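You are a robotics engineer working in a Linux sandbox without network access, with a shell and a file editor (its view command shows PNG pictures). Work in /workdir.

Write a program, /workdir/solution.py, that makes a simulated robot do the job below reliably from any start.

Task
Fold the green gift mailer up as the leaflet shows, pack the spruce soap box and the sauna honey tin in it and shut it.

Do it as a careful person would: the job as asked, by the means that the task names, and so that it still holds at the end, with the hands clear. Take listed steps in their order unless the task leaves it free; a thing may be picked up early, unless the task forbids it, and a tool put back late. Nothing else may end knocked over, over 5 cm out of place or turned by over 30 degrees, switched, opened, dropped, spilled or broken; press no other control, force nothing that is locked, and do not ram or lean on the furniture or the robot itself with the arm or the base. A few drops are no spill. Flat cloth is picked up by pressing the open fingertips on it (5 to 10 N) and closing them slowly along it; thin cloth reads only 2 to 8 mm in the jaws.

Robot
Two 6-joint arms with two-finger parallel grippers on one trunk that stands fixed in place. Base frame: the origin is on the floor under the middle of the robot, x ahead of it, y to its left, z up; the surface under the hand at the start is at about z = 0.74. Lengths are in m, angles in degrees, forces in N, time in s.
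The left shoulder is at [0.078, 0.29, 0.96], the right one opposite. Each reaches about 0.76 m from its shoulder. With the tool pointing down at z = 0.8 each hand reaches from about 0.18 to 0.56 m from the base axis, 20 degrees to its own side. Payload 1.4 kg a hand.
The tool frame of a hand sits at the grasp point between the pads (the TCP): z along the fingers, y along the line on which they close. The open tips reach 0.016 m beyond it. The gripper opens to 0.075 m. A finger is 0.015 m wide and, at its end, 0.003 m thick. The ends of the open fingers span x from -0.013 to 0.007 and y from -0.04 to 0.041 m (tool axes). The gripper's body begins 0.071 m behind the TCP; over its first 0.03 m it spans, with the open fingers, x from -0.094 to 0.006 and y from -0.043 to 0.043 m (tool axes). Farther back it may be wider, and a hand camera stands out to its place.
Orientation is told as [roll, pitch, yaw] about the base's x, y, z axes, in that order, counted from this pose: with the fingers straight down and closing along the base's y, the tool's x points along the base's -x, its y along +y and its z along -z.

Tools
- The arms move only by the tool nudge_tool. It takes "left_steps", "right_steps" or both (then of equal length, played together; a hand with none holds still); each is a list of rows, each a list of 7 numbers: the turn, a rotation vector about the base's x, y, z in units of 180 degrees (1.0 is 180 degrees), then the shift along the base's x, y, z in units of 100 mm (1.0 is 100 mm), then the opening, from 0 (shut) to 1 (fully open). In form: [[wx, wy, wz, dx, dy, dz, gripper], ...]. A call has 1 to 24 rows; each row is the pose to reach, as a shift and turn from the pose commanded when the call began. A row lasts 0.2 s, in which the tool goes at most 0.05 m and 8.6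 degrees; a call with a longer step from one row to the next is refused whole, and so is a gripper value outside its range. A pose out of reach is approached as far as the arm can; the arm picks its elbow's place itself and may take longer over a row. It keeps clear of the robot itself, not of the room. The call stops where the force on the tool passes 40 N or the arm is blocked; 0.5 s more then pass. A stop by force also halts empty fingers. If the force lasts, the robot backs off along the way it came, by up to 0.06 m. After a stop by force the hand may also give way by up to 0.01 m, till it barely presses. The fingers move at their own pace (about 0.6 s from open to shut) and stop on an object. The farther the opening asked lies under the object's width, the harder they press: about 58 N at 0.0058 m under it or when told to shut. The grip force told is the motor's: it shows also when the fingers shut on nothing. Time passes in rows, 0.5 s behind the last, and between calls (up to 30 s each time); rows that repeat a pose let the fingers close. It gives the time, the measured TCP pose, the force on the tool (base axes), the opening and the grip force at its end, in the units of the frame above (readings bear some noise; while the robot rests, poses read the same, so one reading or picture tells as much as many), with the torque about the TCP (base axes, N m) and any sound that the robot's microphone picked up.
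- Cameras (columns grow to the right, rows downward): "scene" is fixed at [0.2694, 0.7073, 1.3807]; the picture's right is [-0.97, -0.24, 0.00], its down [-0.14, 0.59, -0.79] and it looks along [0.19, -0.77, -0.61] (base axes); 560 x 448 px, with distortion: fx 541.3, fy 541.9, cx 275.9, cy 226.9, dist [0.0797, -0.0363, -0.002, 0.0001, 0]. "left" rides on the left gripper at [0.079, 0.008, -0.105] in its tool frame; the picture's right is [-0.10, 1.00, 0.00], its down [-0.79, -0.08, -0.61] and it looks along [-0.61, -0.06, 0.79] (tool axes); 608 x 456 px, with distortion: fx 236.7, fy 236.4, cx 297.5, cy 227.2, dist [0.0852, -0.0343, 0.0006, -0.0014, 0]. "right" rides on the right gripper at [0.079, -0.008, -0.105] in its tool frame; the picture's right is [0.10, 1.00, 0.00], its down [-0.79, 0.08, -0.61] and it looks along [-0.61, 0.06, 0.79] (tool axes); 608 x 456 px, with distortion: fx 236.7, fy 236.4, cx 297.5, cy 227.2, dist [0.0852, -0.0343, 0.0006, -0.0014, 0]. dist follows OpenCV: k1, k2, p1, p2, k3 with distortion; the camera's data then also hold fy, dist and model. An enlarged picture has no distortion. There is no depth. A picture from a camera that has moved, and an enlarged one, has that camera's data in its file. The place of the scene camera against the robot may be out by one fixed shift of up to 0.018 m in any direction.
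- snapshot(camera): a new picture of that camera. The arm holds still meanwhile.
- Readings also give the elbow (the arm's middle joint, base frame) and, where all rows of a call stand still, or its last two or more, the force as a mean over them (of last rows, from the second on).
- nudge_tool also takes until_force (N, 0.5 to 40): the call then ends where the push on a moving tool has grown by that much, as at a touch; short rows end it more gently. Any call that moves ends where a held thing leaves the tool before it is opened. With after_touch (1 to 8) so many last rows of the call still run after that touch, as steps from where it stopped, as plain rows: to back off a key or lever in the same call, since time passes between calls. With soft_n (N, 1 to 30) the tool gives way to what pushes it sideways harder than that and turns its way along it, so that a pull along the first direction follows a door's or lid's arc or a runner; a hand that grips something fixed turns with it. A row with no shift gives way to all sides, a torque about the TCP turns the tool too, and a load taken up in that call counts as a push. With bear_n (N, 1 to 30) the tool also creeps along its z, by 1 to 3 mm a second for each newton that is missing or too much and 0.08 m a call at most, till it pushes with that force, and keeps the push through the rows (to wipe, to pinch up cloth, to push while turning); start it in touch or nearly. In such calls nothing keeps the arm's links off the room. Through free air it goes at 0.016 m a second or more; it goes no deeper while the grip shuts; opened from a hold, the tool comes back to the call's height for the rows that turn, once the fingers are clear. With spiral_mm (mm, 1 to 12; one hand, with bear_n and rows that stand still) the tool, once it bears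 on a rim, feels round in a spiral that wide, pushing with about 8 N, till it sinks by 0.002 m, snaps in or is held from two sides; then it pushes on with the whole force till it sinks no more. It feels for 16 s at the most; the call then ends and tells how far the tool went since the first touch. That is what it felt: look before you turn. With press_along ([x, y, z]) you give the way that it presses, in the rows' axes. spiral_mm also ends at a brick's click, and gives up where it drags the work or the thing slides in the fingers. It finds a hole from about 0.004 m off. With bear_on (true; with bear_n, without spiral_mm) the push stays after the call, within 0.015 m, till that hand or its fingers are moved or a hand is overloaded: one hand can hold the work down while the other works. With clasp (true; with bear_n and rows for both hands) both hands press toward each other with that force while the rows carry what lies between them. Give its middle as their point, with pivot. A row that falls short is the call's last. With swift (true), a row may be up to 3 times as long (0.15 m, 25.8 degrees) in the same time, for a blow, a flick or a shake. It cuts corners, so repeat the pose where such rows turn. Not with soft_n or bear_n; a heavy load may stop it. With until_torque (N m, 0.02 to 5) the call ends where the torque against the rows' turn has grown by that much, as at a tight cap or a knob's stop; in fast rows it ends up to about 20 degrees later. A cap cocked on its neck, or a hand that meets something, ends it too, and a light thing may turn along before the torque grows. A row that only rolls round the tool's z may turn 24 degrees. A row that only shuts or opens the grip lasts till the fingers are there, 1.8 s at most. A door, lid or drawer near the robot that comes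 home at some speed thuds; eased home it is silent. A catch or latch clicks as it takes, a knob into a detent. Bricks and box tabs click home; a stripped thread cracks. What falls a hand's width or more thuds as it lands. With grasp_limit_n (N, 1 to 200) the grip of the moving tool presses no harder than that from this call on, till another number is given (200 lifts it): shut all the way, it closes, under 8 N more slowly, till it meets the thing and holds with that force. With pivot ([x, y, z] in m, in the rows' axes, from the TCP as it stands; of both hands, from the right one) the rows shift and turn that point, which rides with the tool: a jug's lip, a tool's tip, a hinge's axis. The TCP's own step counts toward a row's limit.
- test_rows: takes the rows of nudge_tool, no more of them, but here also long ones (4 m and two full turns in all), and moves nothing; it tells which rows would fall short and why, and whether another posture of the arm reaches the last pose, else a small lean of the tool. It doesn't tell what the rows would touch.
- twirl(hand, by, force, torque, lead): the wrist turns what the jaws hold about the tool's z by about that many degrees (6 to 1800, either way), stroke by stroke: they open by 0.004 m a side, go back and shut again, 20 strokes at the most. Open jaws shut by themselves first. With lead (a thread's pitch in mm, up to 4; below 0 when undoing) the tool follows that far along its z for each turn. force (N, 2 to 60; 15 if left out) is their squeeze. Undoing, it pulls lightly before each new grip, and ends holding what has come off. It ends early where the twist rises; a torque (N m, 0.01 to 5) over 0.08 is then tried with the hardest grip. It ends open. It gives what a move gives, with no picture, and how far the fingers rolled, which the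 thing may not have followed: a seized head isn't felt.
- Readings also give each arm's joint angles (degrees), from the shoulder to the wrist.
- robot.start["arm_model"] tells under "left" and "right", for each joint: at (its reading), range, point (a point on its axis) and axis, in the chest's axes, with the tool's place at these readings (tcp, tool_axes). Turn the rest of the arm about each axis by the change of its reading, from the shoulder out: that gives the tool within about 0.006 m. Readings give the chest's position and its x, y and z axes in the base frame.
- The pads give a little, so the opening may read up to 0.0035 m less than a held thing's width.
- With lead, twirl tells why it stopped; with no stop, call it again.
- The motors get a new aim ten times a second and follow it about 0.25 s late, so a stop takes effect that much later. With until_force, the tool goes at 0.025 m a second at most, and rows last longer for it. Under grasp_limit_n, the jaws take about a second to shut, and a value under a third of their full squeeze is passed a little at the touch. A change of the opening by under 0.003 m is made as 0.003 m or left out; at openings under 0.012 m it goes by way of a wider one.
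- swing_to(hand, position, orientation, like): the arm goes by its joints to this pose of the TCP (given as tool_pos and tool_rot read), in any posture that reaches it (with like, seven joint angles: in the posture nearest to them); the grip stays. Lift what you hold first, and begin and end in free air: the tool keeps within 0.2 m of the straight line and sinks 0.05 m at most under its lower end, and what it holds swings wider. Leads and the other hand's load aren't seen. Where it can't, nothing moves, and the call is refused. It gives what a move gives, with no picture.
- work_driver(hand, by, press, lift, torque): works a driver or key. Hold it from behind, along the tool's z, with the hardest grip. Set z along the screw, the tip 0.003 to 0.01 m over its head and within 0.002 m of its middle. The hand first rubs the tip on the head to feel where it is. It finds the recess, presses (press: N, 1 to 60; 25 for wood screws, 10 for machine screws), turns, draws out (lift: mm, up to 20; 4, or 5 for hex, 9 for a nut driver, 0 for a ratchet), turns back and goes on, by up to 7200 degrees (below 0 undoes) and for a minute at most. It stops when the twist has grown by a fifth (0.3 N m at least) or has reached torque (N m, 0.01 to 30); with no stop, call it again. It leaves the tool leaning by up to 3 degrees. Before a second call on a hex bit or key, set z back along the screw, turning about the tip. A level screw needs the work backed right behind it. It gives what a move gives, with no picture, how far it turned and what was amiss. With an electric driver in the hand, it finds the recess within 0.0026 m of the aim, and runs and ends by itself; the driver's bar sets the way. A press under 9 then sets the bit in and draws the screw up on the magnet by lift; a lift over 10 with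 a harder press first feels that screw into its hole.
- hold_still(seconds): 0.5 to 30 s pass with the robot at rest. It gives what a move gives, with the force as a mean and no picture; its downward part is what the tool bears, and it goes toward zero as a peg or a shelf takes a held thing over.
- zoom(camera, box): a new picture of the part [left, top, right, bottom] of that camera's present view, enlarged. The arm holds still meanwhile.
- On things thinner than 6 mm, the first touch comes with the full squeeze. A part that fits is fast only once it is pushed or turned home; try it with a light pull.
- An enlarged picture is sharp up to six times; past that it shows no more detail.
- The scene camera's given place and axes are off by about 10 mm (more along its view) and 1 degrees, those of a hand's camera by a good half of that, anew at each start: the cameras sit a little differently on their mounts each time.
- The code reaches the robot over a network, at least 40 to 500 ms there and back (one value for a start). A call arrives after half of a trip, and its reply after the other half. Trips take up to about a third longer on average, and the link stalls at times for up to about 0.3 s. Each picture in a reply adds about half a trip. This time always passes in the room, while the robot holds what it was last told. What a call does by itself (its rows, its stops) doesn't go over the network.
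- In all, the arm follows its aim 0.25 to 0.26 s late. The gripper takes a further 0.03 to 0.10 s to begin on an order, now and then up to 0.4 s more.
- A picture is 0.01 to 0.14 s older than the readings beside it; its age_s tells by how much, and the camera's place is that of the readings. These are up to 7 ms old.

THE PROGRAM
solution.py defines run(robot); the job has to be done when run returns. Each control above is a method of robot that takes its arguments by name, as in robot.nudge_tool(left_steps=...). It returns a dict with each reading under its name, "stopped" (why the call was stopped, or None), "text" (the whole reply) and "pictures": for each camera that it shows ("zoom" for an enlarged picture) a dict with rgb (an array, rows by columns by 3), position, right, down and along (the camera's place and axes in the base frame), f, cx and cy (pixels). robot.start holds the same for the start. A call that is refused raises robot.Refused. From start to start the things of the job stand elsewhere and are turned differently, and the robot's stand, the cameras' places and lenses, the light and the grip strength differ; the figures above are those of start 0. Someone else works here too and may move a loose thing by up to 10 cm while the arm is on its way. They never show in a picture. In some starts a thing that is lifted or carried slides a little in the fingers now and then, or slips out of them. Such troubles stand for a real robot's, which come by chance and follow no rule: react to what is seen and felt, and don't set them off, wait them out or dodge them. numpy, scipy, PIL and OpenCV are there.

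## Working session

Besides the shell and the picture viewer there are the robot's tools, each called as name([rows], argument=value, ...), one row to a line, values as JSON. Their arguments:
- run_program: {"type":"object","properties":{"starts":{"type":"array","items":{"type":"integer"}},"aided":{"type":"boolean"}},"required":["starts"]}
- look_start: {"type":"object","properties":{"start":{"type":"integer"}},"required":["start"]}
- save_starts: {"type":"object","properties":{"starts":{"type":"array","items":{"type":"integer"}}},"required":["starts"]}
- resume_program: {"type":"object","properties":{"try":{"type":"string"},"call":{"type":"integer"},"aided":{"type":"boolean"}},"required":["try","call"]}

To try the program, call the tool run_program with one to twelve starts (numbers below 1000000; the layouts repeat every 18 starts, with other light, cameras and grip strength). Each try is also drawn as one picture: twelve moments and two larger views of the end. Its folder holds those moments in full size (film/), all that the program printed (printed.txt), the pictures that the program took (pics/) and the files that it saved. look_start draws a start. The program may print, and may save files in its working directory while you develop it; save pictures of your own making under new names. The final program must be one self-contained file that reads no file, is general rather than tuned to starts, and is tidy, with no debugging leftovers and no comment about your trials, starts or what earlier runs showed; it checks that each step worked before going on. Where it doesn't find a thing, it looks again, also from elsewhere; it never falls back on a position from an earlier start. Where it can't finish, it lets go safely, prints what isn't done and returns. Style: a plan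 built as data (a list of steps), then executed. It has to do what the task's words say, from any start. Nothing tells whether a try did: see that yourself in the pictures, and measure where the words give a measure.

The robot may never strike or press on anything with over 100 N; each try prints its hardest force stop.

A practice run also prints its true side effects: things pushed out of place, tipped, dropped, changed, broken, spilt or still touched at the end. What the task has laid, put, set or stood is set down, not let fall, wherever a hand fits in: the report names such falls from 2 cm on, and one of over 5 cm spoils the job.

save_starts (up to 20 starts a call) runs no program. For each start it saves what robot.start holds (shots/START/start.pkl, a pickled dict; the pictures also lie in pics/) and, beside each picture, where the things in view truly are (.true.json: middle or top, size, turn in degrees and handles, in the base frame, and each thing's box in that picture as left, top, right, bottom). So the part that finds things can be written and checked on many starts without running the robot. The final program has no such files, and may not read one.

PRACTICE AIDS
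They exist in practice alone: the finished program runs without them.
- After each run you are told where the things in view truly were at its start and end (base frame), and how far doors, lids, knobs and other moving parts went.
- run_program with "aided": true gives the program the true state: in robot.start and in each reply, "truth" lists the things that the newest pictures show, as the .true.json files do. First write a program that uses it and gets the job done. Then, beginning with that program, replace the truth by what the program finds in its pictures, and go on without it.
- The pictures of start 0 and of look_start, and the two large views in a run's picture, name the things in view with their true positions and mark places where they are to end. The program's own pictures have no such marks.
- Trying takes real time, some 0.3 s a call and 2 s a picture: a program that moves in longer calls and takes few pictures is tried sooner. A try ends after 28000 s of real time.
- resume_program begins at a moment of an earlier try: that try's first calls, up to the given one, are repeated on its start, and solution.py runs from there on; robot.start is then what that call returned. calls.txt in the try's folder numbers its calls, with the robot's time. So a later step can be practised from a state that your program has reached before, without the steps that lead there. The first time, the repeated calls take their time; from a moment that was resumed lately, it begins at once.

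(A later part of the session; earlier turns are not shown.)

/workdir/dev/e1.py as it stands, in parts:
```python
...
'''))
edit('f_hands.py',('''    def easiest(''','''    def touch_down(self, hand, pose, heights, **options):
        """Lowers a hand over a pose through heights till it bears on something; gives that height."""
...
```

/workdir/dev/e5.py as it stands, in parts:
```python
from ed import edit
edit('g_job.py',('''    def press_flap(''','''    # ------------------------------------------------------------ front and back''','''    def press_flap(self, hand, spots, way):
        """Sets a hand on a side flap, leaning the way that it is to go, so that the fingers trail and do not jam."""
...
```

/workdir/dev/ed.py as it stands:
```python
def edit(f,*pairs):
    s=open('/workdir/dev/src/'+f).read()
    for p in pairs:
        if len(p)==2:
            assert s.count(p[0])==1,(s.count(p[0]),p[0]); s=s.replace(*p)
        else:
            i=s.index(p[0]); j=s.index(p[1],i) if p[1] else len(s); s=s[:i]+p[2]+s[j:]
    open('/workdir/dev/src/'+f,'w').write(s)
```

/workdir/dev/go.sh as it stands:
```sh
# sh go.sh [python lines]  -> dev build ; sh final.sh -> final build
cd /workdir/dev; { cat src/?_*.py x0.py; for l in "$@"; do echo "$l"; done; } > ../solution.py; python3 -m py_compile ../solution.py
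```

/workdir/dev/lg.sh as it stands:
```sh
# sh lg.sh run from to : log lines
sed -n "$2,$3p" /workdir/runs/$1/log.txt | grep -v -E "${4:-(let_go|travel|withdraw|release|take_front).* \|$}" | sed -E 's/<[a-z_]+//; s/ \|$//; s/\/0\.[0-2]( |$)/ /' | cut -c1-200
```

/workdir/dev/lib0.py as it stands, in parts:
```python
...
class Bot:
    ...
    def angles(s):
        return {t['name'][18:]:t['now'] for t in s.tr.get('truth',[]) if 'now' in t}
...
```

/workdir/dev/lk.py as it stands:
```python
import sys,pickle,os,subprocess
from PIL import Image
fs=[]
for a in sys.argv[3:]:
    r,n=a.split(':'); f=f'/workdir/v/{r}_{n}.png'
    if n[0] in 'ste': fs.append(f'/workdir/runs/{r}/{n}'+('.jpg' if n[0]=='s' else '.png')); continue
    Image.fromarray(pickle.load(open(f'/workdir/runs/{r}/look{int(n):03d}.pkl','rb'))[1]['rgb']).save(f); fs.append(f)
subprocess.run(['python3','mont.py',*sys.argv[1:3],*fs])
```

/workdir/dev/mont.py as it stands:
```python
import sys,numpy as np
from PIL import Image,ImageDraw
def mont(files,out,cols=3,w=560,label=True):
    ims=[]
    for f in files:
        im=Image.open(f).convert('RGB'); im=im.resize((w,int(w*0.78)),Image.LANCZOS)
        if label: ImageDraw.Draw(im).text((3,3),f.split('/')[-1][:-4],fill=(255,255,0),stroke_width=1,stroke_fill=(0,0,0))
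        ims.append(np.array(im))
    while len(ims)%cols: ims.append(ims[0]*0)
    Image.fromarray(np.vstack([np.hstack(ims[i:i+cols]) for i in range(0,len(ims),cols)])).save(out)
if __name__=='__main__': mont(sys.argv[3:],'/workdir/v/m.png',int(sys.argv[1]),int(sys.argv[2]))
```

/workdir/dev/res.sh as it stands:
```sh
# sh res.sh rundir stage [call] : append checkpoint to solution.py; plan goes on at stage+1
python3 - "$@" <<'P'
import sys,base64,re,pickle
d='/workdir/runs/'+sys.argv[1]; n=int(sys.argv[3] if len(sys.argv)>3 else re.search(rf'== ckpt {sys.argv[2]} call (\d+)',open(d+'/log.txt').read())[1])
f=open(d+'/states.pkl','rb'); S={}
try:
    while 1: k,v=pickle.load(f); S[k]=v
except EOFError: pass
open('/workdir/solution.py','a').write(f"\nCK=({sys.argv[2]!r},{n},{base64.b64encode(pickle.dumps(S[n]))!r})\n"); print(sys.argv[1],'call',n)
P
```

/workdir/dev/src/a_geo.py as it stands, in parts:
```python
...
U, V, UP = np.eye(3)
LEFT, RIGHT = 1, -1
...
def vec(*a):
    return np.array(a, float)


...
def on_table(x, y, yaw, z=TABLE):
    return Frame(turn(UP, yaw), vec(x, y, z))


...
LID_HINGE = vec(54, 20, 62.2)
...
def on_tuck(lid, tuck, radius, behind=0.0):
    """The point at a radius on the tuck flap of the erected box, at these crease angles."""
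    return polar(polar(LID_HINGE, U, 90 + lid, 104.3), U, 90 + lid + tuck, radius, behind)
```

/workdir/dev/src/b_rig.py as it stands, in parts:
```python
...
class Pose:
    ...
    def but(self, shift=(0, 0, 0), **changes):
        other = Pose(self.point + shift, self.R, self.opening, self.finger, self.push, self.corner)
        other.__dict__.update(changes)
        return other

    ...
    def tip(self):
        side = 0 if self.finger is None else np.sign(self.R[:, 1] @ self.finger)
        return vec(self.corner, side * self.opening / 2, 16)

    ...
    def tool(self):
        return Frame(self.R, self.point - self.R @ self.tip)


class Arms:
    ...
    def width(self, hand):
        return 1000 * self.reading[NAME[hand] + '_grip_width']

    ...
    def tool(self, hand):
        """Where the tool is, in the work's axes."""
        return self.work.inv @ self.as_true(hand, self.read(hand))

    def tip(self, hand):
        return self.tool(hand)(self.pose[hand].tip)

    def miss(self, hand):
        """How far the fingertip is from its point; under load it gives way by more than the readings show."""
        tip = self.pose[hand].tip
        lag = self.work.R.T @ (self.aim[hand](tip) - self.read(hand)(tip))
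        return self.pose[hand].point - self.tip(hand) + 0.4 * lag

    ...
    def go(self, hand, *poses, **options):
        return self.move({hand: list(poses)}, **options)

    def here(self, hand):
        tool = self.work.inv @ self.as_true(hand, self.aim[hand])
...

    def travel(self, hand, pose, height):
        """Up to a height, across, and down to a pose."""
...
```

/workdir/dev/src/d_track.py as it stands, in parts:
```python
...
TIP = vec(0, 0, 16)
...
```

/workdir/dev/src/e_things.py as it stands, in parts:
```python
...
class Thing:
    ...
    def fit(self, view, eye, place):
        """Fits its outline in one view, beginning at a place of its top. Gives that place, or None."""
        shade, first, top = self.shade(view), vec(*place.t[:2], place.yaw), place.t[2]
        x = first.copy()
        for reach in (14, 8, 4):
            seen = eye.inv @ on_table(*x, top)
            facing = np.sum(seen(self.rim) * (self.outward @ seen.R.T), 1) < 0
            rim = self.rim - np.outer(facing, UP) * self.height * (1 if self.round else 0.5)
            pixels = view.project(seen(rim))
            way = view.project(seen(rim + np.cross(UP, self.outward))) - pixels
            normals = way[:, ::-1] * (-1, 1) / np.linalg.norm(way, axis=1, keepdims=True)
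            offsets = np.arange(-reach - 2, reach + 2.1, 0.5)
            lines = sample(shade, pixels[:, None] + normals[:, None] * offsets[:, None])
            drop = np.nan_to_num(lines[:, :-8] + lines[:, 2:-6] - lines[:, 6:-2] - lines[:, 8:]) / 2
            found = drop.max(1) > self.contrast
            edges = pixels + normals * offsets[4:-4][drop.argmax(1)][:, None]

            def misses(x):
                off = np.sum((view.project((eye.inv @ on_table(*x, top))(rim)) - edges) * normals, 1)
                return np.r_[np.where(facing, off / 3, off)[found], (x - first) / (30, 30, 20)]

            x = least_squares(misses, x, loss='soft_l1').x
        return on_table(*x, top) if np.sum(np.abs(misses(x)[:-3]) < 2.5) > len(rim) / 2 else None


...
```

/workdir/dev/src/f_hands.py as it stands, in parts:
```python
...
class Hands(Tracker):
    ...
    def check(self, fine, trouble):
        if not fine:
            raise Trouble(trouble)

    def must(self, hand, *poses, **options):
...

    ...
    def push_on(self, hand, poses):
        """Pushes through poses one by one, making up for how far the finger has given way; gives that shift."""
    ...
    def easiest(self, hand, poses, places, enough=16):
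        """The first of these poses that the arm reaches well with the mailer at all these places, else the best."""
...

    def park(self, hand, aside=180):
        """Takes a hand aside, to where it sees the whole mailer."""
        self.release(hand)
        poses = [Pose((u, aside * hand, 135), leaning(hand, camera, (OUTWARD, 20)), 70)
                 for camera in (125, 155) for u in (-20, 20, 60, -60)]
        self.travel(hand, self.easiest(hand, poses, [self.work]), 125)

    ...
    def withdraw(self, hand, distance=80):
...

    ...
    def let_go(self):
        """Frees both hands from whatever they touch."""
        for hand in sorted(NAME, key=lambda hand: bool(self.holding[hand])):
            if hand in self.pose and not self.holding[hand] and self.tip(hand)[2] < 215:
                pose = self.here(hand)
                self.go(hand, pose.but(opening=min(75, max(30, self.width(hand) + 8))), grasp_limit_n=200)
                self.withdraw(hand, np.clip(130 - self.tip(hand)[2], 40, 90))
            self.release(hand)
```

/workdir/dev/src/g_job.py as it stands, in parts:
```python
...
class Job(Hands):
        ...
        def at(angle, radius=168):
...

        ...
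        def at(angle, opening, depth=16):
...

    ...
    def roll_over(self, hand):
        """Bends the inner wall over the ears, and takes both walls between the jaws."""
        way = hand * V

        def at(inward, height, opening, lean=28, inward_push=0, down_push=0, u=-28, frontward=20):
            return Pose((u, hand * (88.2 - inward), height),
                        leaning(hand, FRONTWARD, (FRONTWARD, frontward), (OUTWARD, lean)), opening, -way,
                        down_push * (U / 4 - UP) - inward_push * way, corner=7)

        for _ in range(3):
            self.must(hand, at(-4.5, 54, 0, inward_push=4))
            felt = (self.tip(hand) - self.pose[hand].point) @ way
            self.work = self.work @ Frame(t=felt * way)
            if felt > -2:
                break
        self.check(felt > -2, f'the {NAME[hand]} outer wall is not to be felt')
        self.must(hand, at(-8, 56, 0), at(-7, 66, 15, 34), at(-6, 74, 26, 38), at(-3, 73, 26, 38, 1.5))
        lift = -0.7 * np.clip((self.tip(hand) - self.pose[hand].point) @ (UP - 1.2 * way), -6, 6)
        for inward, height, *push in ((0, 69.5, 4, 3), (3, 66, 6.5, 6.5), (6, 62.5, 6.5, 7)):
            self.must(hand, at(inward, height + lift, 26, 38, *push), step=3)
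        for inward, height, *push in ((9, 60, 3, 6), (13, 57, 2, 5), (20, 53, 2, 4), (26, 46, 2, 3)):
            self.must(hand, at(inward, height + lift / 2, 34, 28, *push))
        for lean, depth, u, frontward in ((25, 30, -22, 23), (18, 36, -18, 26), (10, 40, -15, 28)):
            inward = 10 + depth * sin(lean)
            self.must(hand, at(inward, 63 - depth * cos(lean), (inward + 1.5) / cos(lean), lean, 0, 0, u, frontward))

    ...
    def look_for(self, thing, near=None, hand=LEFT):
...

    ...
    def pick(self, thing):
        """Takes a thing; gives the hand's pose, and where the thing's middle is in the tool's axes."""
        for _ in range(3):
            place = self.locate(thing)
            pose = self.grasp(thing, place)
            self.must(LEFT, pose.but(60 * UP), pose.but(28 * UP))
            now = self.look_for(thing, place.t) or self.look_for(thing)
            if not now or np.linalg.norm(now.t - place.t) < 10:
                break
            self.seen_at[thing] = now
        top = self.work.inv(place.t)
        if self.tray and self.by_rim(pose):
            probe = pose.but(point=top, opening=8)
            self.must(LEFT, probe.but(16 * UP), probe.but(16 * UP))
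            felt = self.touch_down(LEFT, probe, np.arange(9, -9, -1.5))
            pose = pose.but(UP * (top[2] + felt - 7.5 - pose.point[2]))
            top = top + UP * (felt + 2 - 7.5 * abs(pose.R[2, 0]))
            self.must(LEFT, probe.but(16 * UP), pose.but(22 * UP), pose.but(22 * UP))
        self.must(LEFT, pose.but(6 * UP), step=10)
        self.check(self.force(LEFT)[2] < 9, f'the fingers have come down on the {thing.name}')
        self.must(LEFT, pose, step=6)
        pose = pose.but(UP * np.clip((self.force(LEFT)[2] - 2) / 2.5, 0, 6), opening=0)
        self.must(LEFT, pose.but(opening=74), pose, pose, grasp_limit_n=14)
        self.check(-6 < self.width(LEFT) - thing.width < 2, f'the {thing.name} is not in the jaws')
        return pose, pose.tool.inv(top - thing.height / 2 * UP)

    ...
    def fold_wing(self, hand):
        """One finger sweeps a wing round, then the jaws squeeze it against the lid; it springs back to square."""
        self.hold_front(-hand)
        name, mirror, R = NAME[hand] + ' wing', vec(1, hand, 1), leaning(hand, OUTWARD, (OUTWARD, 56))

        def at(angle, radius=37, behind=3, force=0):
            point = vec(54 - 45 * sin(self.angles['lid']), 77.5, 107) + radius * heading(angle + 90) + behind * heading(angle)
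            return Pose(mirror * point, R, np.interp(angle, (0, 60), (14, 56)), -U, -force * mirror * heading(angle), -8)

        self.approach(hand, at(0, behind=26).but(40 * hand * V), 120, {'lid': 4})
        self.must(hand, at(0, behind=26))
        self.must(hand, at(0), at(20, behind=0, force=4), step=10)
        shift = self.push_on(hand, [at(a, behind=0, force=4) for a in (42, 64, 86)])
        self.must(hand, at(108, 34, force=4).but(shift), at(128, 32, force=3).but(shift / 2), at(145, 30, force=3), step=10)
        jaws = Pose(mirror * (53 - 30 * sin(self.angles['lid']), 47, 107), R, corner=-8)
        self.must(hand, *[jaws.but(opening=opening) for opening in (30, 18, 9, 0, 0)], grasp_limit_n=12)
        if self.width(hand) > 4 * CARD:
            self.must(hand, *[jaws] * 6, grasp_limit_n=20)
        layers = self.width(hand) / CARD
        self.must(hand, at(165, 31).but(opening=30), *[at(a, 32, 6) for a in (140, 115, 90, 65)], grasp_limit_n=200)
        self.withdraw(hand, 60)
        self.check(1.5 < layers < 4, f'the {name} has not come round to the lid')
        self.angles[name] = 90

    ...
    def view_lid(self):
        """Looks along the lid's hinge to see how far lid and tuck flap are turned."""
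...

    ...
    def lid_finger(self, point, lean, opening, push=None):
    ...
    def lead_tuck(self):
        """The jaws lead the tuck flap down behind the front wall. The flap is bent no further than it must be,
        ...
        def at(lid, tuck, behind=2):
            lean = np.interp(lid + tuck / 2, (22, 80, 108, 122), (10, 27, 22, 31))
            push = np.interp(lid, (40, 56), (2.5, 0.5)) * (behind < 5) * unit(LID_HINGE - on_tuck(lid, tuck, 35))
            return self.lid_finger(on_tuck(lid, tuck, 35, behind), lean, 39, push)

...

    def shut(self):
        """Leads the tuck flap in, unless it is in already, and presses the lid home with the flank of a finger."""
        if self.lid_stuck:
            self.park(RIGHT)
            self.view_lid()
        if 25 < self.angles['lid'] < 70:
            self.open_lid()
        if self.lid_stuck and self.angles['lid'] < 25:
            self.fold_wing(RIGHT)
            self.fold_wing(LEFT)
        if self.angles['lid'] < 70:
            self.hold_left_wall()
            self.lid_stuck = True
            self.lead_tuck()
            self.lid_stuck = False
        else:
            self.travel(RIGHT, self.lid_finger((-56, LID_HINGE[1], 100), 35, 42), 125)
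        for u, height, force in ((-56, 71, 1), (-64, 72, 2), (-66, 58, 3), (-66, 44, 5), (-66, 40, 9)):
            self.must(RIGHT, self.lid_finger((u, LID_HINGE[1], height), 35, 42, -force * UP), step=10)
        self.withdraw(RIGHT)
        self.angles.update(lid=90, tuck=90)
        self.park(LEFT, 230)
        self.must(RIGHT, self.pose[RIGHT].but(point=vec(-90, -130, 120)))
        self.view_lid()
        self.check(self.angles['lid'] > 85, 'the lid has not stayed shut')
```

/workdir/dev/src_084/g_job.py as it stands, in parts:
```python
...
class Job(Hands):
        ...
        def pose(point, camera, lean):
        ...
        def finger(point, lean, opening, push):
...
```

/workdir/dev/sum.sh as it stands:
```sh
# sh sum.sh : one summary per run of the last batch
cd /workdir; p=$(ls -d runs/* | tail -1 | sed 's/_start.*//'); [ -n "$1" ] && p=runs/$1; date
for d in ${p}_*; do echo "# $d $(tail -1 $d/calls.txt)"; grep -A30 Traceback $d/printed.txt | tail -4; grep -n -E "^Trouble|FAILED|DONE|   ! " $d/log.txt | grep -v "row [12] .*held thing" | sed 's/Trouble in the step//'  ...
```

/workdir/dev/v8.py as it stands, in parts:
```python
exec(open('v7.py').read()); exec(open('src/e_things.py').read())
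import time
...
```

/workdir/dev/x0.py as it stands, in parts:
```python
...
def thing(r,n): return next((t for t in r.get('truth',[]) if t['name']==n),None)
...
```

```bash
cd /workdir/dev; python3 - <<'P'
from ed import edit
edit('e_things.py',("""        return on_table(*x, top) if np.sum(np.abs(misses(x)[:-3]) < 2.5) > len(rim) / 2 else None
""","""        fitting = np.sum(np.abs(misses(x)[:-3]) < (1.2 if self.round else 2.5))
        return on_table(*x, top) if fitting > len(rim) / 2 else None
"""))
edit('g_job.py',
("now = self.look_for(thing, place.t) or self.look_for(thing)","now = self.look_for(thing, place.t)"),
("self.check(-6 < self.width(LEFT) - thing.width < 2,","self.check(-6 < self.width(LEFT) - thing.width < (2 if thing.round else 6),\n                  "),
("""            self.must(hand, at(inward, height + lift / 2, 34, 28, *push))
""","""            self.must(hand, at(inward, height + lift / 2, 34, 28, *push))
            self.check(np.linalg.norm(self.miss(hand)) < 24, 'the finger has stuck on the wall')
"""),
("""at(128, 32, force=3).but(shift / 2), at(145, 30, force=3), step=10)""","""at(128, 32, force=3).but(shift / 2),
                  at(145, 30, force=3), at(154, 30, force=4), step=10)"""),
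("(30, 18, 9, 0, 0)], grasp_limit_n=12)","(30, 18, 9, 0, 0)], grasp_limit_n=26)"),
("*[jaws] * 6, grasp_limit_n=20)","*[jaws] * 6, grasp_limit_n=40)"),
("""        else:
            self.travel(RIGHT, self.lid_finger((-56""",None,"""            self.press_lid()
        self.park(LEFT, 230)
        self.travel(RIGHT, self.lid_finger((-66, LID_HINGE[1], 80), 35, 42), 80 if self.tip(RIGHT)[1] > 0 else 125)
        self.press_lid()
        self.withdraw(RIGHT, 50)
        self.angles.update(lid=90, tuck=90)
        self.must(RIGHT, self.pose[RIGHT].but(point=vec(-90, -130, 120)))
        self.view_lid()
        self.check(self.angles['lid'] > 86.5, 'the lid has not stayed shut')
"""),
("""    def shut(self):
        \"\"\"Leads the tuck flap in, unless it is in already, and presses the lid home with the flank of a finger.\"\"\"""",
"""    def press_lid(self):
        \"\"\"Presses the lid's front edge down with the flank of a finger.\"\"\"
        for u, height, force in ((-56, 71, 1), (-64, 72, 2), (-66, 58, 3), (-66, 44, 5), (-66, 40, 9), (-68, 70, 0)):
            self.must(RIGHT, self.lid_finger((u, LID_HINGE[1], height), 35, 42, -force * UP), step=10)
        self.angles.update(lid=90, tuck=90)

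    def shut(self):
        \"\"\"Leads the tuck flap in, unless it is in already, and presses the lid home once the left hand is clear.\"\"\""""),
("""        self.withdraw(RIGHT, 50)
        self.angles.update(lid=90, tuck=90)
""","""        self.withdraw(RIGHT, 50)
"""))
P
tail -32 src/g_job.py; sh lg.sh 091_start13 376 388; sh go.sh; sh res.sh 085_start16 21
```

```text
        self.push_on(RIGHT, [at(*both) for both in ((39, 106), (44, 109), (49, 111), (53, 112), (57, 112), (60, 111),
                                                     (63, 110), (66, 108), (69, 106))])

    def press_lid(self):
        """Presses the lid's front edge down with the flank of a finger."""
        for u, height, force in ((-56, 71, 1), (-64, 72, 2), (-66, 58, 3), (-66, 44, 5), (-66, 40, 9), (-68, 70, 0)):
            self.must(RIGHT, self.lid_finger((u, LID_HINGE[1], height), 35, 42, -force * UP), step=10)
        self.angles.update(lid=90, tuck=90)

    def shut(self):
        """Leads the tuck flap in, unless it is in already, and presses the lid home once the left hand is clear."""
        if self.lid_stuck:
            self.park(RIGHT)
            self.view_lid()
        if 25 < self.angles['lid'] < 70:
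            self.open_lid()
        if self.lid_stuck and self.angles['lid'] < 25:
            self.fold_wing(RIGHT)
            self.fold_wing(LEFT)
        if self.angles['lid'] < 70:
            self.hold_left_wall()
            self.lid_stuck = True
            self.lead_tuck()
            self.lid_stuck = False
            self.press_lid()
        self.park(LEFT, 230)
        self.travel(RIGHT, self.lid_finger((-66, LID_HINGE[1], 80), 35, 42), 80 if self.tip(RIGHT)[1] > 0 else 125)
        self.press_lid()
        self.withdraw(RIGHT, 50)
        self.must(RIGHT, self.pose[RIGHT].but(point=vec(-90, -130, 120)))
        self.view_lid()
        self.check(self.angles['lid'] > 86.5, 'the lid has not stayed shut')
393 shut r -60,17,69 e-4,-3,-2 F1,3,-1 g42 | T=102
394 shut r -67,18,71 e-3,-2,-1 F2,2,-1 g42/0.4
395 shut r -70,17,56 e-4,-3,-2 F0,0,4 g42 | L=80 T=98
396 shut r -72,16,40 e-6,-4,-4 F0,1,3 g42/0.9 | L=90 T=89
397 shut r -72,16,35 e-6,-4,-5 F-5,-3,16 g42/1.4
402 shut r -88,-131,124 e2,-1,4 F-1,1,0 g42 
404  look r 0.86 d-2,-6,0 W385,-75,-9 L=89/92 T=89/88
== ckpt 22 call 405 t=509.4 shut the lid | B=91 F=89 lbe=90 lfe=90 li=100 lo=90 lt=81 lw=93 L=90 rbe=89 rfe=90 ri=99 ro=90 rt=81 rw=93 T=89 384,-78,1,-10,0
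085_start16 call 438
```

```bash
cd /workdir/dev; python3 - <<'P'
from ed import edit
edit('g_job.py',("self.lid_finger((-66, LID_HINGE[1], 80), 35, 42), 80 if self.tip(RIGHT)[1] > 0 else 125)","self.lid_finger((-56, LID_HINGE[1], 100), 35, 42), 110)"))
P
sh go.sh; sh res.sh 085_start16 21
```

```text
085_start16 call 438
```

resume_program(try="085_start16", call=438, aided=true)

```text
start 16: the program ran to its end; ended at 643 s after 105 calls; force stops 0; side effects: none; picture: runs/092_start16/film.png
truly, at the start (base frame, m): green gift mailer middle [0.284, -0.105, 0.741], turned -79.0 degrees; spruce soap box middle [0.294, 0.262, 0.753], turned -99.0 degrees; green gift mailer inside top [0.287, -0.104, 0.743], turned -79.0 degrees; sauna honey tin middle [0.385, 0.24, 0.753], turned -109.0 degrees; small order tray middle [0.338, 0.251, 0.745], turned -103.0 degrees; green gift mailer front wall middle [0.201, -0.121, 0.741], turned to 0.0 degrees (shut 90.0, open 0.0); green gift mailer back wall middle [0.367, -0.089, 0.741], turned to -0.0 degrees (shut 90.0, open 0.0); green gift mailer right outer wall middle [0.306, -0.222, 0.741], turned to -0.0 degrees (shut 90.0, open 0.0); green gift mailer left inner wall middle [0.248, 0.078, 0.741], turned to 0.0 degrees (shut 90.0, open 0.0); green gift mailer left outer wall middle [0.261, 0.012, 0.741], turned to -0.0 degrees (shut 90.0, open 0.0); green gift mailer right front ear middle [0.223, -0.228, 0.741], turned to -0.0 degrees (shut 90.0, open 0.0); green gift mailer left front ear middle [0.181, -0.014, 0.741], turned to -0.0 degrees (shut 90.0, open 0.0); green gift mailer right back ear middle [0.386, -0.196, 0.741], turned to 0.0 degrees (shut 90.0, open 0.0); green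 gift mailer left back ear middle [0.344, 0.018, 0.741], turned to 0.0 degrees (shut 90.0, open 0.0); green gift mailer right wall top middle [0.313, -0.255, 0.741], turned to 0.0 degrees (shut 90.0, open 0.0); green gift mailer left lid wing middle [0.429, 0.025, 0.741], turned to 0.0 degrees (shut 90.0, open 0.0)
truly, at the end (base frame, m): green gift mailer middle [0.454, -0.14, 0.741], turned -63.0 degrees; spruce soap box middle [0.47, -0.156, 0.752], turned 22.0 degrees; green gift mailer inside top [0.457, -0.138, 0.743], turned -63.0 degrees; sauna honey tin middle [0.418, -0.1, 0.752], turned -23.0 degrees; green gift mailer right lid wing middle [0.515, -0.2, 0.852], turned to 78.9 degrees (shut 90.0, open 0.0); green gift mailer right wall top middle [0.493, -0.216, 0.803], turned to 81.1 degrees (shut 90.0, open 0.0); green gift mailer right outer wall middle [0.495, -0.219, 0.772], turned to 89.6 degrees (shut 90.0, open 0.0); green gift mailer right inner wall middle [0.491, -0.212, 0.774], turned to 98.2 degrees (shut 90.0, open 0.0); green gift mailer tuck flap middle [0.468, -0.133, 0.914], turned to 67.6 degrees (shut 90.0, open 0.0); green gift mailer lid middle [0.497, -0.118, 0.855], turned to 7.6 degrees (shut 90.0, open 0.0); green gift mailer front wall middle [0.406, -0.165, 0.772], turned to 89.5 degrees (shut 90.0, open 0.0); green gift mailer back wall middle [0.502, -0.115, 0.772], turned to 89.4 degrees (shut 90.0, open 0.0); green gift mailer left lid wing middle [0.443, -0.062, 0.852], turned to 96.1 degrees (shut 90.0, open 0.0); green gift mailer left wall top middle [0.414, -0.065, 0.802], turned to 93.6 degrees (shut 90.0, open 0.0); green gift mailer left front ear middle [0.387, -0.079, 0.771], turned to 89.5 degrees (shut 90.0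, open 0.0); green gift mailer left inner wall middle [0.416, -0.068, 0.772], turned to 85.8 degrees (shut 90.0, open 0.0)
truly, parts that move: green gift mailer front wall turns from 90 (shut) to 0 (open) degrees: 0 at the start, 0 to 156.1 on the way, 89.5 at the end; green gift mailer back wall turns from 90 (shut) to 0 (open) degrees: -0 at the start, -0 to 162.3 on the way, 89.4 at the end; green gift mailer right outer wall turns from 90 (shut) to 0 (open) degrees: -0 at the start, -0 to 90.5 on the way, 89.6 at the end; green gift mailer left inner wall turns from 90 (shut) to 0 (open) degrees: 0 at the start, 0 to 111.8 on the way, 85.8 at the end; green gift mailer left outer wall turns from 90 (shut) to 0 (open) degrees: -0 at the start, -0.1 to 91.3 on the way, 89.6 at the end; green gift mailer right front ear turns from 90 (shut) to 0 (open) degrees: -0 at the start, -46.5 to 163.4 on the way, 89.5 at the end; green gift mailer left front ear turns from 90 (shut) to 0 (open) degrees: -0 at the start, -46.5 to 168.1 on the way, 89.5 at the end; green gift mailer right back ear turns from 90 (shut) to 0 (open) degrees: 0 at the start, -72.4 to 172 on the way, 89.5 at the end
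```

```bash
cd /workdir/dev; sh sum.sh; sh lg.sh 092_start16 1 110 "(settle|travel|withdraw|release|take_front|let_go|pin|hold_front).* \|$"
```

```text
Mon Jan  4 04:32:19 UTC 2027
# runs/092_start16 543 642.5 s zoom
4: "shut the lid": the flap does not give way.
66: "shut the lid": the flap does not give way.
74:   ! None ['row 5 (row 5: joint 6 at its end (1 is at the shoulder); short by 0.01 m and 2.0 degrees)']
76: "shut the lid": the right hand does not get to the mailer.
80:   ! None ['row 1 (row 1: joint 6 at its end (1 is at the shoulder); short by 0.004 m and 1.0 degrees)']
86:   ! None ['row 2 (row 2: joint 6 at its end (1 is at the shoulder); short by 0.016 m and 4.0 degrees)']
88: "shut the lid": the right hand does not get to the mailer.
92:   ! None ['row 1 (row 1: joint 6 at its end (1 is at the shoulder); short by 0.004 m and 1.0 degrees)']
94:FAILED 22 shut the lid
439 lead_tuck r 42,17,203 e-2,-3,2 F4,4,0 g39 
440 lead_tuck r -14,17,140 e15,-3,14 F-1,-3,11 g39/1.2 | L=16 T=108
441 push_on r -4,20,136 e37,0,28 F-4,-8,19 g40/3.8 | T=118
Trouble in the step "shut the lid": the flap does not give way.
444 let_go r 11,27,149 e31,5,31 F-3,-7,18 g48/3.4 | L=12 T=121
445 withdraw r -32,10,156 e4,4,5 F2,2,2 g48 | B=91 L=6 rt=81 T=87
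449 travel r -23,-180,137 e-3,0,2 F-4,0,0 g70 | L=1 T=66 M(438,-171,1,10,0) SOAP(453,-197,12,6,0) TIN(422,-128,11,-41,0)
450 travel r -13,-136,125 e-5,-1,0 F1,1,0 g73 | L=-1
451  look r 0.36 d0,0,0 W391,-75,-8 L=-2/-1 T=45/66
454  look r 0.98 d-44,120,0 W403,-182,6 L=-6/-1 T=58/65
457  look r 0.88 d-11,2,-1 W413,-183,6 L=-3/-1 T=58/65
460  look r 0.92 d-1,1,0 W415,-184,6 L=-2/-1 T=59/65
463  look l 0.94 d7,0,0 W412,-183,8 B=91/nan
466 take_front l -52,33,35 e3,1,0 F-1,2,2 g2/51.0 | M(443,-168,0,10,0)
467 hold_front l -53,33,36 e2,1,0 F3,-3,0 g2/51.1 | M(415,-57,1,-5,0) SOAP(421,-86,12,-8,0) TIN(410,-11,11,-56,0)
470  look r 1.00 d-6,-4,2 W395,-66,-9 L=-2/-1
472 fold_wing r 75,-115,106 e-7,0,-1 F3,-1,-2 g14 
473 fold_wing r 31,-107,111 e-12,6,4 F4,0,-2 g28 
474 push_on r 26,-97,112 e-13,8,8 F-4,0,1 g43 
475 push_on r 25,-85,109 e-12,9,8 F-2,0,1 g56 | rw=82
476 push_on r 24,-73,107 e-9,7,7 F4,-1,-1 g56 | rw=106
477 fold_wing r 42,-57,106 e2,-5,-1 F-5,-6,1 g56/0.7 | rw=142
478 fold_wing r 55,-53,104 e0,-6,-3 F0,-6,0 g5/26.3 | L=2 rw=172 M(420,-53,0,-2,0) SOAP(428,-81,12,-6,0)
479 fold_wing r 28,-97,107 e-2,-1,0 F-4,0,1 g56 | rw=96
481 release l -60,36,34 e0,4,-1 F3,-1,-2 g40 | M(421,-51,0,-5,0) TIN(417,-5,11,-56,0)
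482 withdraw l -68,94,100 e4,2,-2 F3,-1,-2 g40 | T=58
485  look r 0.84 d5,-1,0 W391,-65,-9 B=93/91
491  look l 0.69 d2,-3,2 W390,-63,-9 L=-3/2
493 fold_wing l 81,117,105 e-2,2,-2 F4,-1,-2 g14 
494 fold_wing l 36,110,107 e-8,-2,0 F4,0,-2 g28 
495 push_on l 32,100,113 e-6,-5,5 F-2,0,-1 g43 
496 push_on l 21,87,110 e-7,-6,5 F4,1,-1 g56 
497 push_on l 22,74,110 e-4,-7,6 F3,1,-1 g56 | lw=101
498 fold_wing l 49,55,109 e9,3,2 F-6,5,1 g57/0.5 | B=89 lw=147 L=-3 T=61
499 fold_wing l 59,56,104 e4,9,-3 F-3,7,0 g5/26.0 | lw=172 L=2 T=66 M(423,-54,1,-7,0)
500 fold_wing l 35,99,106 e4,2,-1 F-5,0,1 g57 | lw=97
503  look l 0.95 d-10,4,1 W396,-67,-10 L=1/nan
511 lead_tuck r 42,-129,225 e-4,1,1 F-3,-1,-2 g40 | T=59
512 lead_tuck r 22,15,195 e-8,-5,0 F4,4,0 g40 
513 lead_tuck r -16,16,139 e13,-4,13 F-3,-3,12 g41/1.5 | L=16 T=108
514 push_on r -6,19,136 e35,-1,28 F-4,-7,20 g41/3.8 | L=14 T=118
Trouble in the step "shut the lid": the flap does not give way.
516 let_go r -14,25,125 e5,3,8 F0,-1,3 g49/0.3 | B=91 L=28
517 withdraw r -35,8,153 e1,2,3 F1,3,0 g49 | L=14 T=80
521 travel r -26,-179,137 e-6,1,2 F-2,-1,-2 g70 | L=10 T=68 M(434,-151,0,17,0) SOAP(448,-170,11,13,0) TIN(407,-105,11,-35,0)
522 travel r -13,-136,126 e-5,-1,1 F3,0,0 g74 | L=7 T=70 M(441,-137,0,21,0) SOAP(456,-155,11,16,0) TIN(410,-93,11,-30,0)
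523  look r 0.82 d-46,102,-1 W406,-149,18 L=1/7 T=61/70
   ! None ['row 5 (row 5: joint 6 at its end (1 is at the shoulder); short by 0.01 m and 2.0 degrees)']
525 travel r -10,-126,125 e-2,9,0 F-3,1,0 g74 | rw=79 T=68 M(454,-140,0,27,0) SOAP(470,-156,11,22,0) TIN(418,-100,11,-23,0)
Trouble in the step "shut the lid": the right hand does not get to the mailer.
   ! None ['row 1 (row 1: joint 6 at its end (1 is at the shoulder); short by 0.004 m and 1.0 degrees)']
535  look r 0.81 d-39,17,1 W434,-153,24 L=1/8 T=58/68
   ! None ['row 2 (row 2: joint 6 at its end (1 is at the shoulder); short by 0.016 m and 4.0 degrees)']
Trouble in the step "shut the lid": the right hand does not get to the mailer.
   ! None ['row 1 (row 1: joint 6 at its end (1 is at the shoulder); short by 0.004 m and 1.0 degrees)']
FAILED 22 shut the lid
```

```bash
cd /workdir/dev; ls ../runs/092_start16 | grep ^t; python3 lk.py 3 620 092_start16:t441 092_start16:t514 092_start16:503; sh lg.sh 092_start16 53 62 xxx
```

```text
t441.png
t447.png
t514.png
t519.png
t525.png
t530.png
t537.png
t542.png
501 withdraw l 37,149,137 e7,3,-3 F0,1,-2 g57 
502 travel l -19,102,88 e0,3,0 F-3,1,0 g0/37.2
503  look l 0.95 d-10,4,1 W396,-67,-10 L=1/nan
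505 settle l -12,88,72 e3,4,0 F-3,1,0 g0/37.6
506 settle l -15,85,71 e2,3,-1 F2,0,-1 g0/37.6
507 pin l -15,84,67 e2,3,1 F-1,1,3 g0/37.6
508 pin l -16,86,61 e1,4,-4 F0,2,24 g0/37.4
509 release r -69,-36,31 e-9,-4,-2 F3,1,-3 g40 
510 withdraw r -71,-91,101 e1,2,2 F1,2,0 g40 
511 lead_tuck r 42,-129,225 e-4,1,1 F-3,-1,-2 g40 | T=59
```

View /workdir/v/m.png

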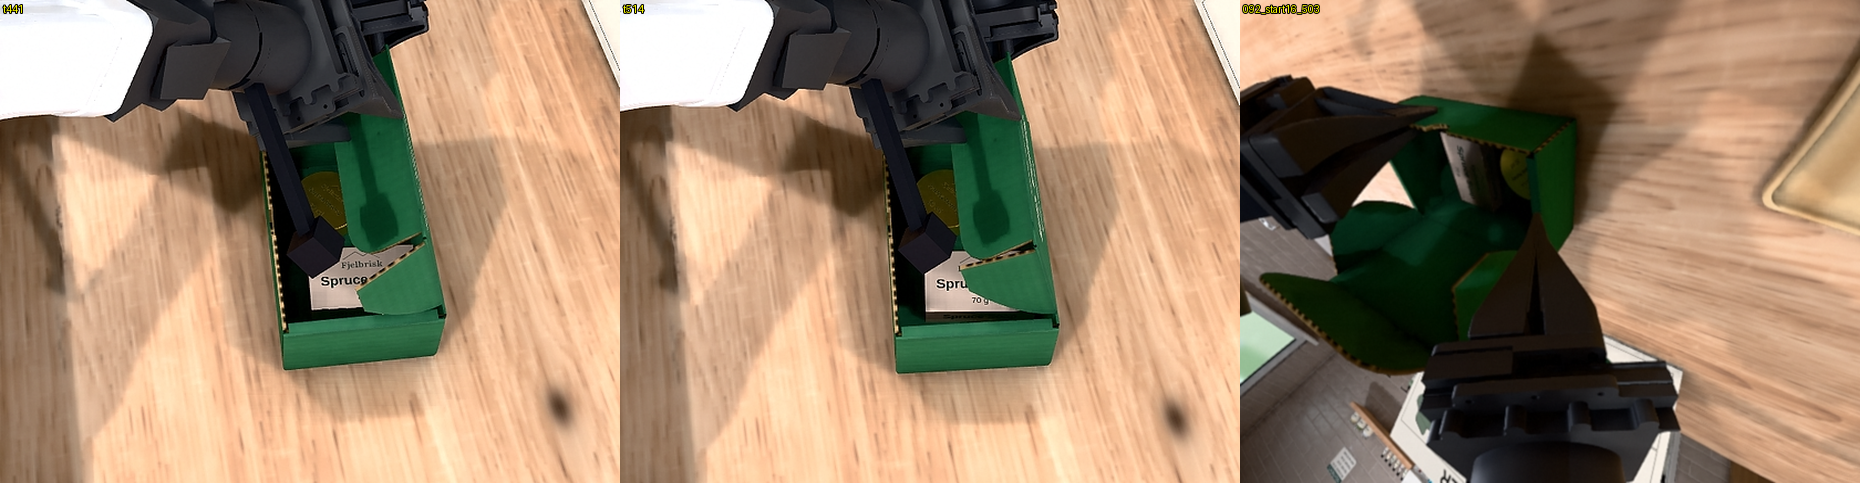

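```bash
cd /workdir/dev; python3 - <<'P'
from ed import edit
edit('g_job.py',("on_tuck(lid, tuck, 35, behind), lean, 39, push)","on_tuck(lid, tuck, 35, behind), lean, np.interp(lid, (28, 46), (52, 39)), push)"))
edit('f_hands.py',("""            if hand in self.pose and not self.holding[hand] and self.tip(hand)[2] < 215:
""","""            _, aside, height = self.tool(hand)(TIP)
            if hand in self.pose and not self.holding[hand] and height < (215 if abs(aside) < 150 else 100):
"""),("self.withdraw(hand, np.clip(130 - self.tip(hand)[2], 40, 90))","self.withdraw(hand, np.clip(240 - height, 40, 90))"))
P
sh go.sh; sh res.sh 085_start16 21
```

```text
085_start16 call 438
```

resume_program(try="085_start16", call=438, aided=true)

```text
start 16: the program ran to its end; ended at 661 s after 120 calls; force stops 0; side effects: none; picture: runs/093_start16/film.png
truly, at the start (base frame, m): green gift mailer middle [0.284, -0.105, 0.741], turned -79.0 degrees; spruce soap box middle [0.294, 0.262, 0.753], turned -99.0 degrees; green gift mailer inside top [0.287, -0.104, 0.743], turned -79.0 degrees; sauna honey tin middle [0.385, 0.24, 0.753], turned -109.0 degrees; small order tray middle [0.338, 0.251, 0.745], turned -103.0 degrees; green gift mailer front wall middle [0.201, -0.121, 0.741], turned to 0.0 degrees (shut 90.0, open 0.0); green gift mailer back wall middle [0.367, -0.089, 0.741], turned to -0.0 degrees (shut 90.0, open 0.0); green gift mailer right outer wall middle [0.306, -0.222, 0.741], turned to -0.0 degrees (shut 90.0, open 0.0); green gift mailer left inner wall middle [0.248, 0.078, 0.741], turned to 0.0 degrees (shut 90.0, open 0.0); green gift mailer left outer wall middle [0.261, 0.012, 0.741], turned to -0.0 degrees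 (shut 90.0, open 0.0); green gift mailer right front ear middle [0.223, -0.228, 0.741], turned to -0.0 degrees (shut 90.0, open 0.0); green gift mailer left front ear middle [0.181, -0.014, 0.741], turned to -0.0 degrees (shut 90.0, open 0.0); green gift mailer right back ear middle [0.386, -0.196, 0.741], turned to 0.0 degrees (shut 90.0, open 0.0); green gift mailer left back ear middle [0.344, 0.018, 0.741], turned to 0.0 degrees (shut 90.0, open 0.0); green gift mailer right wall top middle [0.313, -0.255, 0.741], turned to 0.0 degrees (shut 90.0, open 0.0); green gift mailer left lid wing middle [0.429, 0.025, 0.741], turned to 0.0 degrees (shut 90.0, open 0.0)
truly, at the end (base frame, m): green gift mailer middle [0.432, -0.061, 0.741], turned -101.0 degrees; spruce soap box middle [0.429, -0.088, 0.752], turned -15.0 degrees; green gift mailer inside top [0.436, -0.062, 0.743], turned -101.0 degrees; sauna honey tin middle [0.423, -0.017, 0.752], turned -63.0 degrees; green gift mailer right wall top middle [0.417, -0.145, 0.802], turned to 93.7 degrees (shut 90.0, open 0.0); green gift mailer right outer wall middle [0.416, -0.148, 0.772], turned to 89.6 degrees (shut 90.0, open 0.0); green gift mailer right lid wing middle [0.42, -0.135, 0.778], turned to 96.2 degrees (shut 90.0, open 0.0); green gift mailer right inner wall middle [0.417, -0.141, 0.772], turned to 85.7 degrees (shut 90.0, open 0.0); green gift mailer lid middle [0.433, -0.061, 0.8], turned to 91.4 degrees (shut 90.0, open 0.0); green gift mailer left wall top middle [0.448, 0.022, 0.802], turned to 93.7 degrees (shut 90.0, open 0.0); green gift mailer left outer wall middle [0.448, 0.026, 0.772], turned to 89.6 degrees (shut 90.0, open 0.0); green gift mailer left front ear middle [0.418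, 0.028, 0.771], turned to 89.5 degrees (shut 90.0, open 0.0); green gift mailer tuck flap middle [0.382, -0.052, 0.771], turned to 88.1 degrees (shut 90.0, open 0.0); green gift mailer front wall middle [0.379, -0.051, 0.772], turned to 89.3 degrees (shut 90.0, open 0.0); green gift mailer left inner wall middle [0.447, 0.019, 0.772], turned to 85.7 degrees (shut 90.0, open 0.0); green gift mailer back wall middle [0.485, -0.071, 0.772], turned to 91.1 degrees (shut 90.0, open 0.0)
truly, parts that move: green gift mailer front wall turns from 90 (shut) to 0 (open) degrees: 0 at the start, 0 to 90.7 on the way, 89.3 at the end; green gift mailer back wall turns from 90 (shut) to 0 (open) degrees: -0 at the start, -0 to 91.3 on the way, 91.1 at the end; green gift mailer right outer wall turns from 90 (shut) to 0 (open) degrees: -0 at the start, -0 to 89.6 on the way, 89.6 at the end; green gift mailer left inner wall turns from 90 (shut) to 0 (open) degrees: 0 at the start, 0 to 85.7 on the way, 85.7 at the end; green gift mailer left outer wall turns from 90 (shut) to 0 (open) degrees: -0 at the start, -0 to 90.4 on the way, 89.6 at the end; green gift mailer right front ear turns from 90 (shut) to 0 (open) degrees: -0 at the start, -0 to 89.5 on the way, 89.5 at the end; green gift mailer left front ear turns from 90 (shut) to 0 (open) degrees: -0 at the start, -0 to 90.1 on the way, 89.5 at the end; green gift mailer right back ear turns from 90 (shut) to 0 (open) degrees: 0 at the start, 0 to 89.5 on the way, 89.5 at the end
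```

```bash
cd /workdir/dev; sh sum.sh; sh lg.sh 093_start16 1 130 "(settle|travel|withdraw|release|take_front|let_go|pin|hold_front|fold_wing|press_lid).* \|$"
```

```text
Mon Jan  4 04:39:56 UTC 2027
# runs/093_start16 558 661.0 s zoom
6: "shut the lid": the flap does not give way.
8:   ! stopped in row 4 (right hand): the held thing left the tool; the commanded pose is now the measured one []
41:   ! stopped in row 3 (right hand): the held thing left the tool; the commanded pose is now the measured one []
107:DONE
 B=91 F=91 lbe=89 lfe=90 li=86 lo=90 lt=95 lw=97 L=91 rbe=89 rfe=89 ri=85 ro=89 rt=95 rw=97 T=88 430,-62,0,-10,0
439 lead_tuck r 41,16,202 e-3,-4,1 F4,4,0 g52 
440 lead_tuck r -20,16,132 e9,-4,6 F3,0,4 g49 | B=91 L=17 T=114
441 push_on r -20,19,123 e21,-1,14 F2,-2,8 g44/2.4 | L=21 ri=89 rt=91 T=122
442 push_on r -18,23,116 e34,3,24 F4,-4,12 g42/5.1 | ri=85 rt=95 T=131
443 push_on r -14,29,110 e44,9,31 F4,-5,15 g41/7.2 | T=139
Trouble in the step "shut the lid": the flap does not give way.
446 let_go r -3,37,119 e37,11,31 F6,-6,13 g50/8.3 | T=130
   ! stopped in row 4 (right hand): the held thing left the tool; the commanded pose is now the measured one []
448 withdraw r -74,-12,162 e-1,0,-1 F1,3,0 g49/0.4 | L=8 T=80 M(373,-61,1,-28,0) SOAP(366,-93,12,-31,0) TIN(381,-26,11,-79,0)
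452 travel r -20,-177,135 e0,3,0 F-3,0,0 g70 | T=123 M(434,-214,0,-19,0) SOAP(429,-240,11,-23,0) TIN(434,-170,11,-72,0)
453 travel r -25,-179,135 e-5,1,0 F-4,0,0 g70 | T=117
454 travel r -12,-138,124 e-4,-3,-1 F2,1,0 g73 | L=5 T=100 M(457,-211,0,-15,0) SOAP(452,-238,11,-19,0) TIN(453,-167,11,-67,0)
455  look r 0.00 d0,0,0 W391,-75,-8 L=-2/4 T=45/100
457 travel r -23,-181,135 e-3,-1,0 F-3,-1,-1 g73 | T=78 M(460,-215,0,-13,0)
458  look r 0.00 d0,0,0 W391,-75,-8 L=-2/4 T=45/78
460 travel r -24,-183,135 e-4,-3,0 F1,0,0 g70 | T=76
461  look r 0.00 d0,0,0 W391,-75,-8 L=-2/4 T=45/76
465  look l 0.95 d-94,139,1 W421,-232,-16 L=9/4 T=58/76
467 travel r -24,-181,135 e-4,-1,0 F-4,0,-1 g70 | T=74 M(462,-219,0,-11,0) SOAP(458,-246,11,-16,0) TIN(455,-175,11,-63,0)
468  look r 0.79 d-10,-2,-1 W428,-232,-15 L=3/4 T=62/74
471  look r 0.61 d1,2,-1 W428,-233,-15 L=11/4 T=58/74
474  look l 0.81 d0,3,0 W430,-234,-13 B=86/nan
478 hold_front l -50,27,35 e5,-5,2 F3,-3,1 g2/50.6 | M(418,-63,2,-7,1) SOAP(416,-90,14,-11,1) TIN(407,-20,12,-59,1)
481  look r 0.94 d-6,3,1 W397,-73,-10 L=9/nan
486 push_on r 16,-88,111 e-10,6,8 F-2,-1,1 g56 | rw=77
487 push_on r 14,-76,107 e-7,4,7 F4,-1,-1 g56 | rw=98
488 fold_wing r 36,-58,106 e4,-7,-1 F-4,-5,2 g57/0.5 | B=89 F=89 L=2 rw=136
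   ! stopped in row 3 (right hand): the held thing left the tool; the commanded pose is now the measured one []
490 fold_wing r 53,-54,103 e5,-7,-4 F4,-7,0 g5/24.2 | rw=172 M(422,-59,1,-4,0)
491 fold_wing r 21,-95,107 e0,1,0 F-3,0,1 g56 | rw=97
492 withdraw r 46,-149,135 e-1,2,1 F1,-1,-2 g56 | L=7
494 withdraw l -68,94,97 e1,2,-3 F3,-1,-1 g40 | T=65
498 travel r -57,-73,80 e-2,-1,0 F-1,-1,3 g42 | L=5 T=74
499  look r 0.78 d5,3,0 W392,-74,-9 B=88/90
502 take_front r -55,-36,34 e0,-4,-1 F-1,0,2 g2/51.1 | M(423,-61,1,-7,0)
505  look l 0.82 d-2,1,3 W391,-73,-10 L=6/4
511 push_on l 15,72,107 e-12,-8,6 F4,0,0 g56 | lw=101
512 fold_wing l 36,57,109 e3,5,2 F-7,7,2 g56/0.3 | lw=129 T=72 M(426,-63,1,-9,0) SOAP(423,-90,11,-13,0) TIN(414,-19,11,-61,0)
513 fold_wing l 58,56,102 e8,9,-5 F3,8,0 g5/25.6 | B=91 F=91 lw=172 L=2
514 fold_wing l 19,97,106 e-4,1,-1 F-6,0,0 g56 | lw=97 L=8
517  look l 0.74 d-14,2,-1 W400,-77,-11 L=9/nan
525 lead_tuck r 30,-128,223 e6,2,1 F-2,0,0 g52 | T=70
526 lead_tuck r 11,14,188 e0,-6,-3 F4,3,0 g52 
527 lead_tuck r -22,13,128 e7,-7,2 F1,2,2 g49 | L=19 T=116
528 push_on r -26,14,118 e14,-6,4 F0,-1,4 g43/1.0 | L=26 T=120
529 push_on r -36,16,106 e15,-4,4 F0,-3,5 g41/1.8 | L=37 T=118
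530 push_on r -45,17,96 e11,-3,4 F-1,-2,5 g37/2.2 | L=50 T=113
531 push_on r -48,17,88 e8,-3,2 F-2,-3,4 g37/2.2 | L=57
532 push_on r -50,16,81 e4,-4,0 F-1,-1,4 g38/0.9 | L=62 T=109
533 push_on r -49,15,79 e1,-5,0 F-2,-1,4 g38/1.8
534 push_on r -46,14,74 e0,-6,-2 F-2,-2,4 g38/2.0 | L=67 T=114
535 push_on r -47,14,71 e0,-6,-1 F-4,-2,4 g38/1.8 | L=69
536 push_on r -46,14,66 e0,-6,-1 F-3,-2,6 g38/1.6 | L=72
537 press_lid r -54,17,70 e2,-3,-1 F1,2,0 g41/1.2 | L=68 T=105
539 press_lid r -64,16,56 e2,-4,-2 F1,0,3 g41/0.3 | L=79 T=99
540 press_lid r -67,16,39 e-1,-4,-5 F0,-1,6 g41/1.4 | L=91 T=88
550 press_lid r -70,15,39 e-4,-5,-5 F-3,-4,8 g41/1.0 | M(430,-62,0,-10,0)
551 press_lid r -68,17,36 e-2,-3,-4 F-4,-2,15 g41/2.3 | TIN(423,-17,11,-63,0)
554 shut r -84,-131,121 e6,-1,1 F0,1,0 g41 
556  look r 0.73 d10,-3,0 W395,-74,-13 L=90/91 T=89/88
== ckpt 22 call 557 t=660.6 shut the lid | B=91 F=91 lbe=89 lfe=90 li=86 lo=90 lt=95 lw=97 L=91 rbe=89 rfe=89 ri=85 ro=89 rt=95 rw=97 T=88 430,-62,0,-10,0
DONE
```

```bash
cd /workdir/dev; python3 - <<'P'
from ed import edit
edit('g_job.py',("np.interp(lid, (28, 46), (52, 39))","np.interp(lid, (26, 41), (52, 39))"),
("        self.push_on(RIGHT, [at(*both) for both in ((39, 106)","\n    def press_lid","""        try:
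            self.push_on(RIGHT, [at(*both) for both in ((39, 106), (44, 109), (49, 111), (53, 112), (57, 112),
                                                         (60, 111), (63, 110), (66, 108), (69, 106))])
        except Trouble:
            self.lid_stuck, pose = True, self.here(RIGHT).but(opening=66)
            self.go(RIGHT, pose, pose.but(point=vec(15, 10, 230)))
            raise
"""),
("""            self.lid_stuck = True
            self.lead_tuck()
            self.lid_stuck = False
""","""            self.lid_stuck = False
            self.lead_tuck()
"""))
edit('f_hands.py',("self.travel(hand, self.easiest(hand, poses, [self.work]), 125)","self.travel(hand, self.easiest(hand, poses, [self.work]), max(125, self.tool(hand)(TIP)[2]))"))
P
sh go.sh
```

```text
(no output)
```

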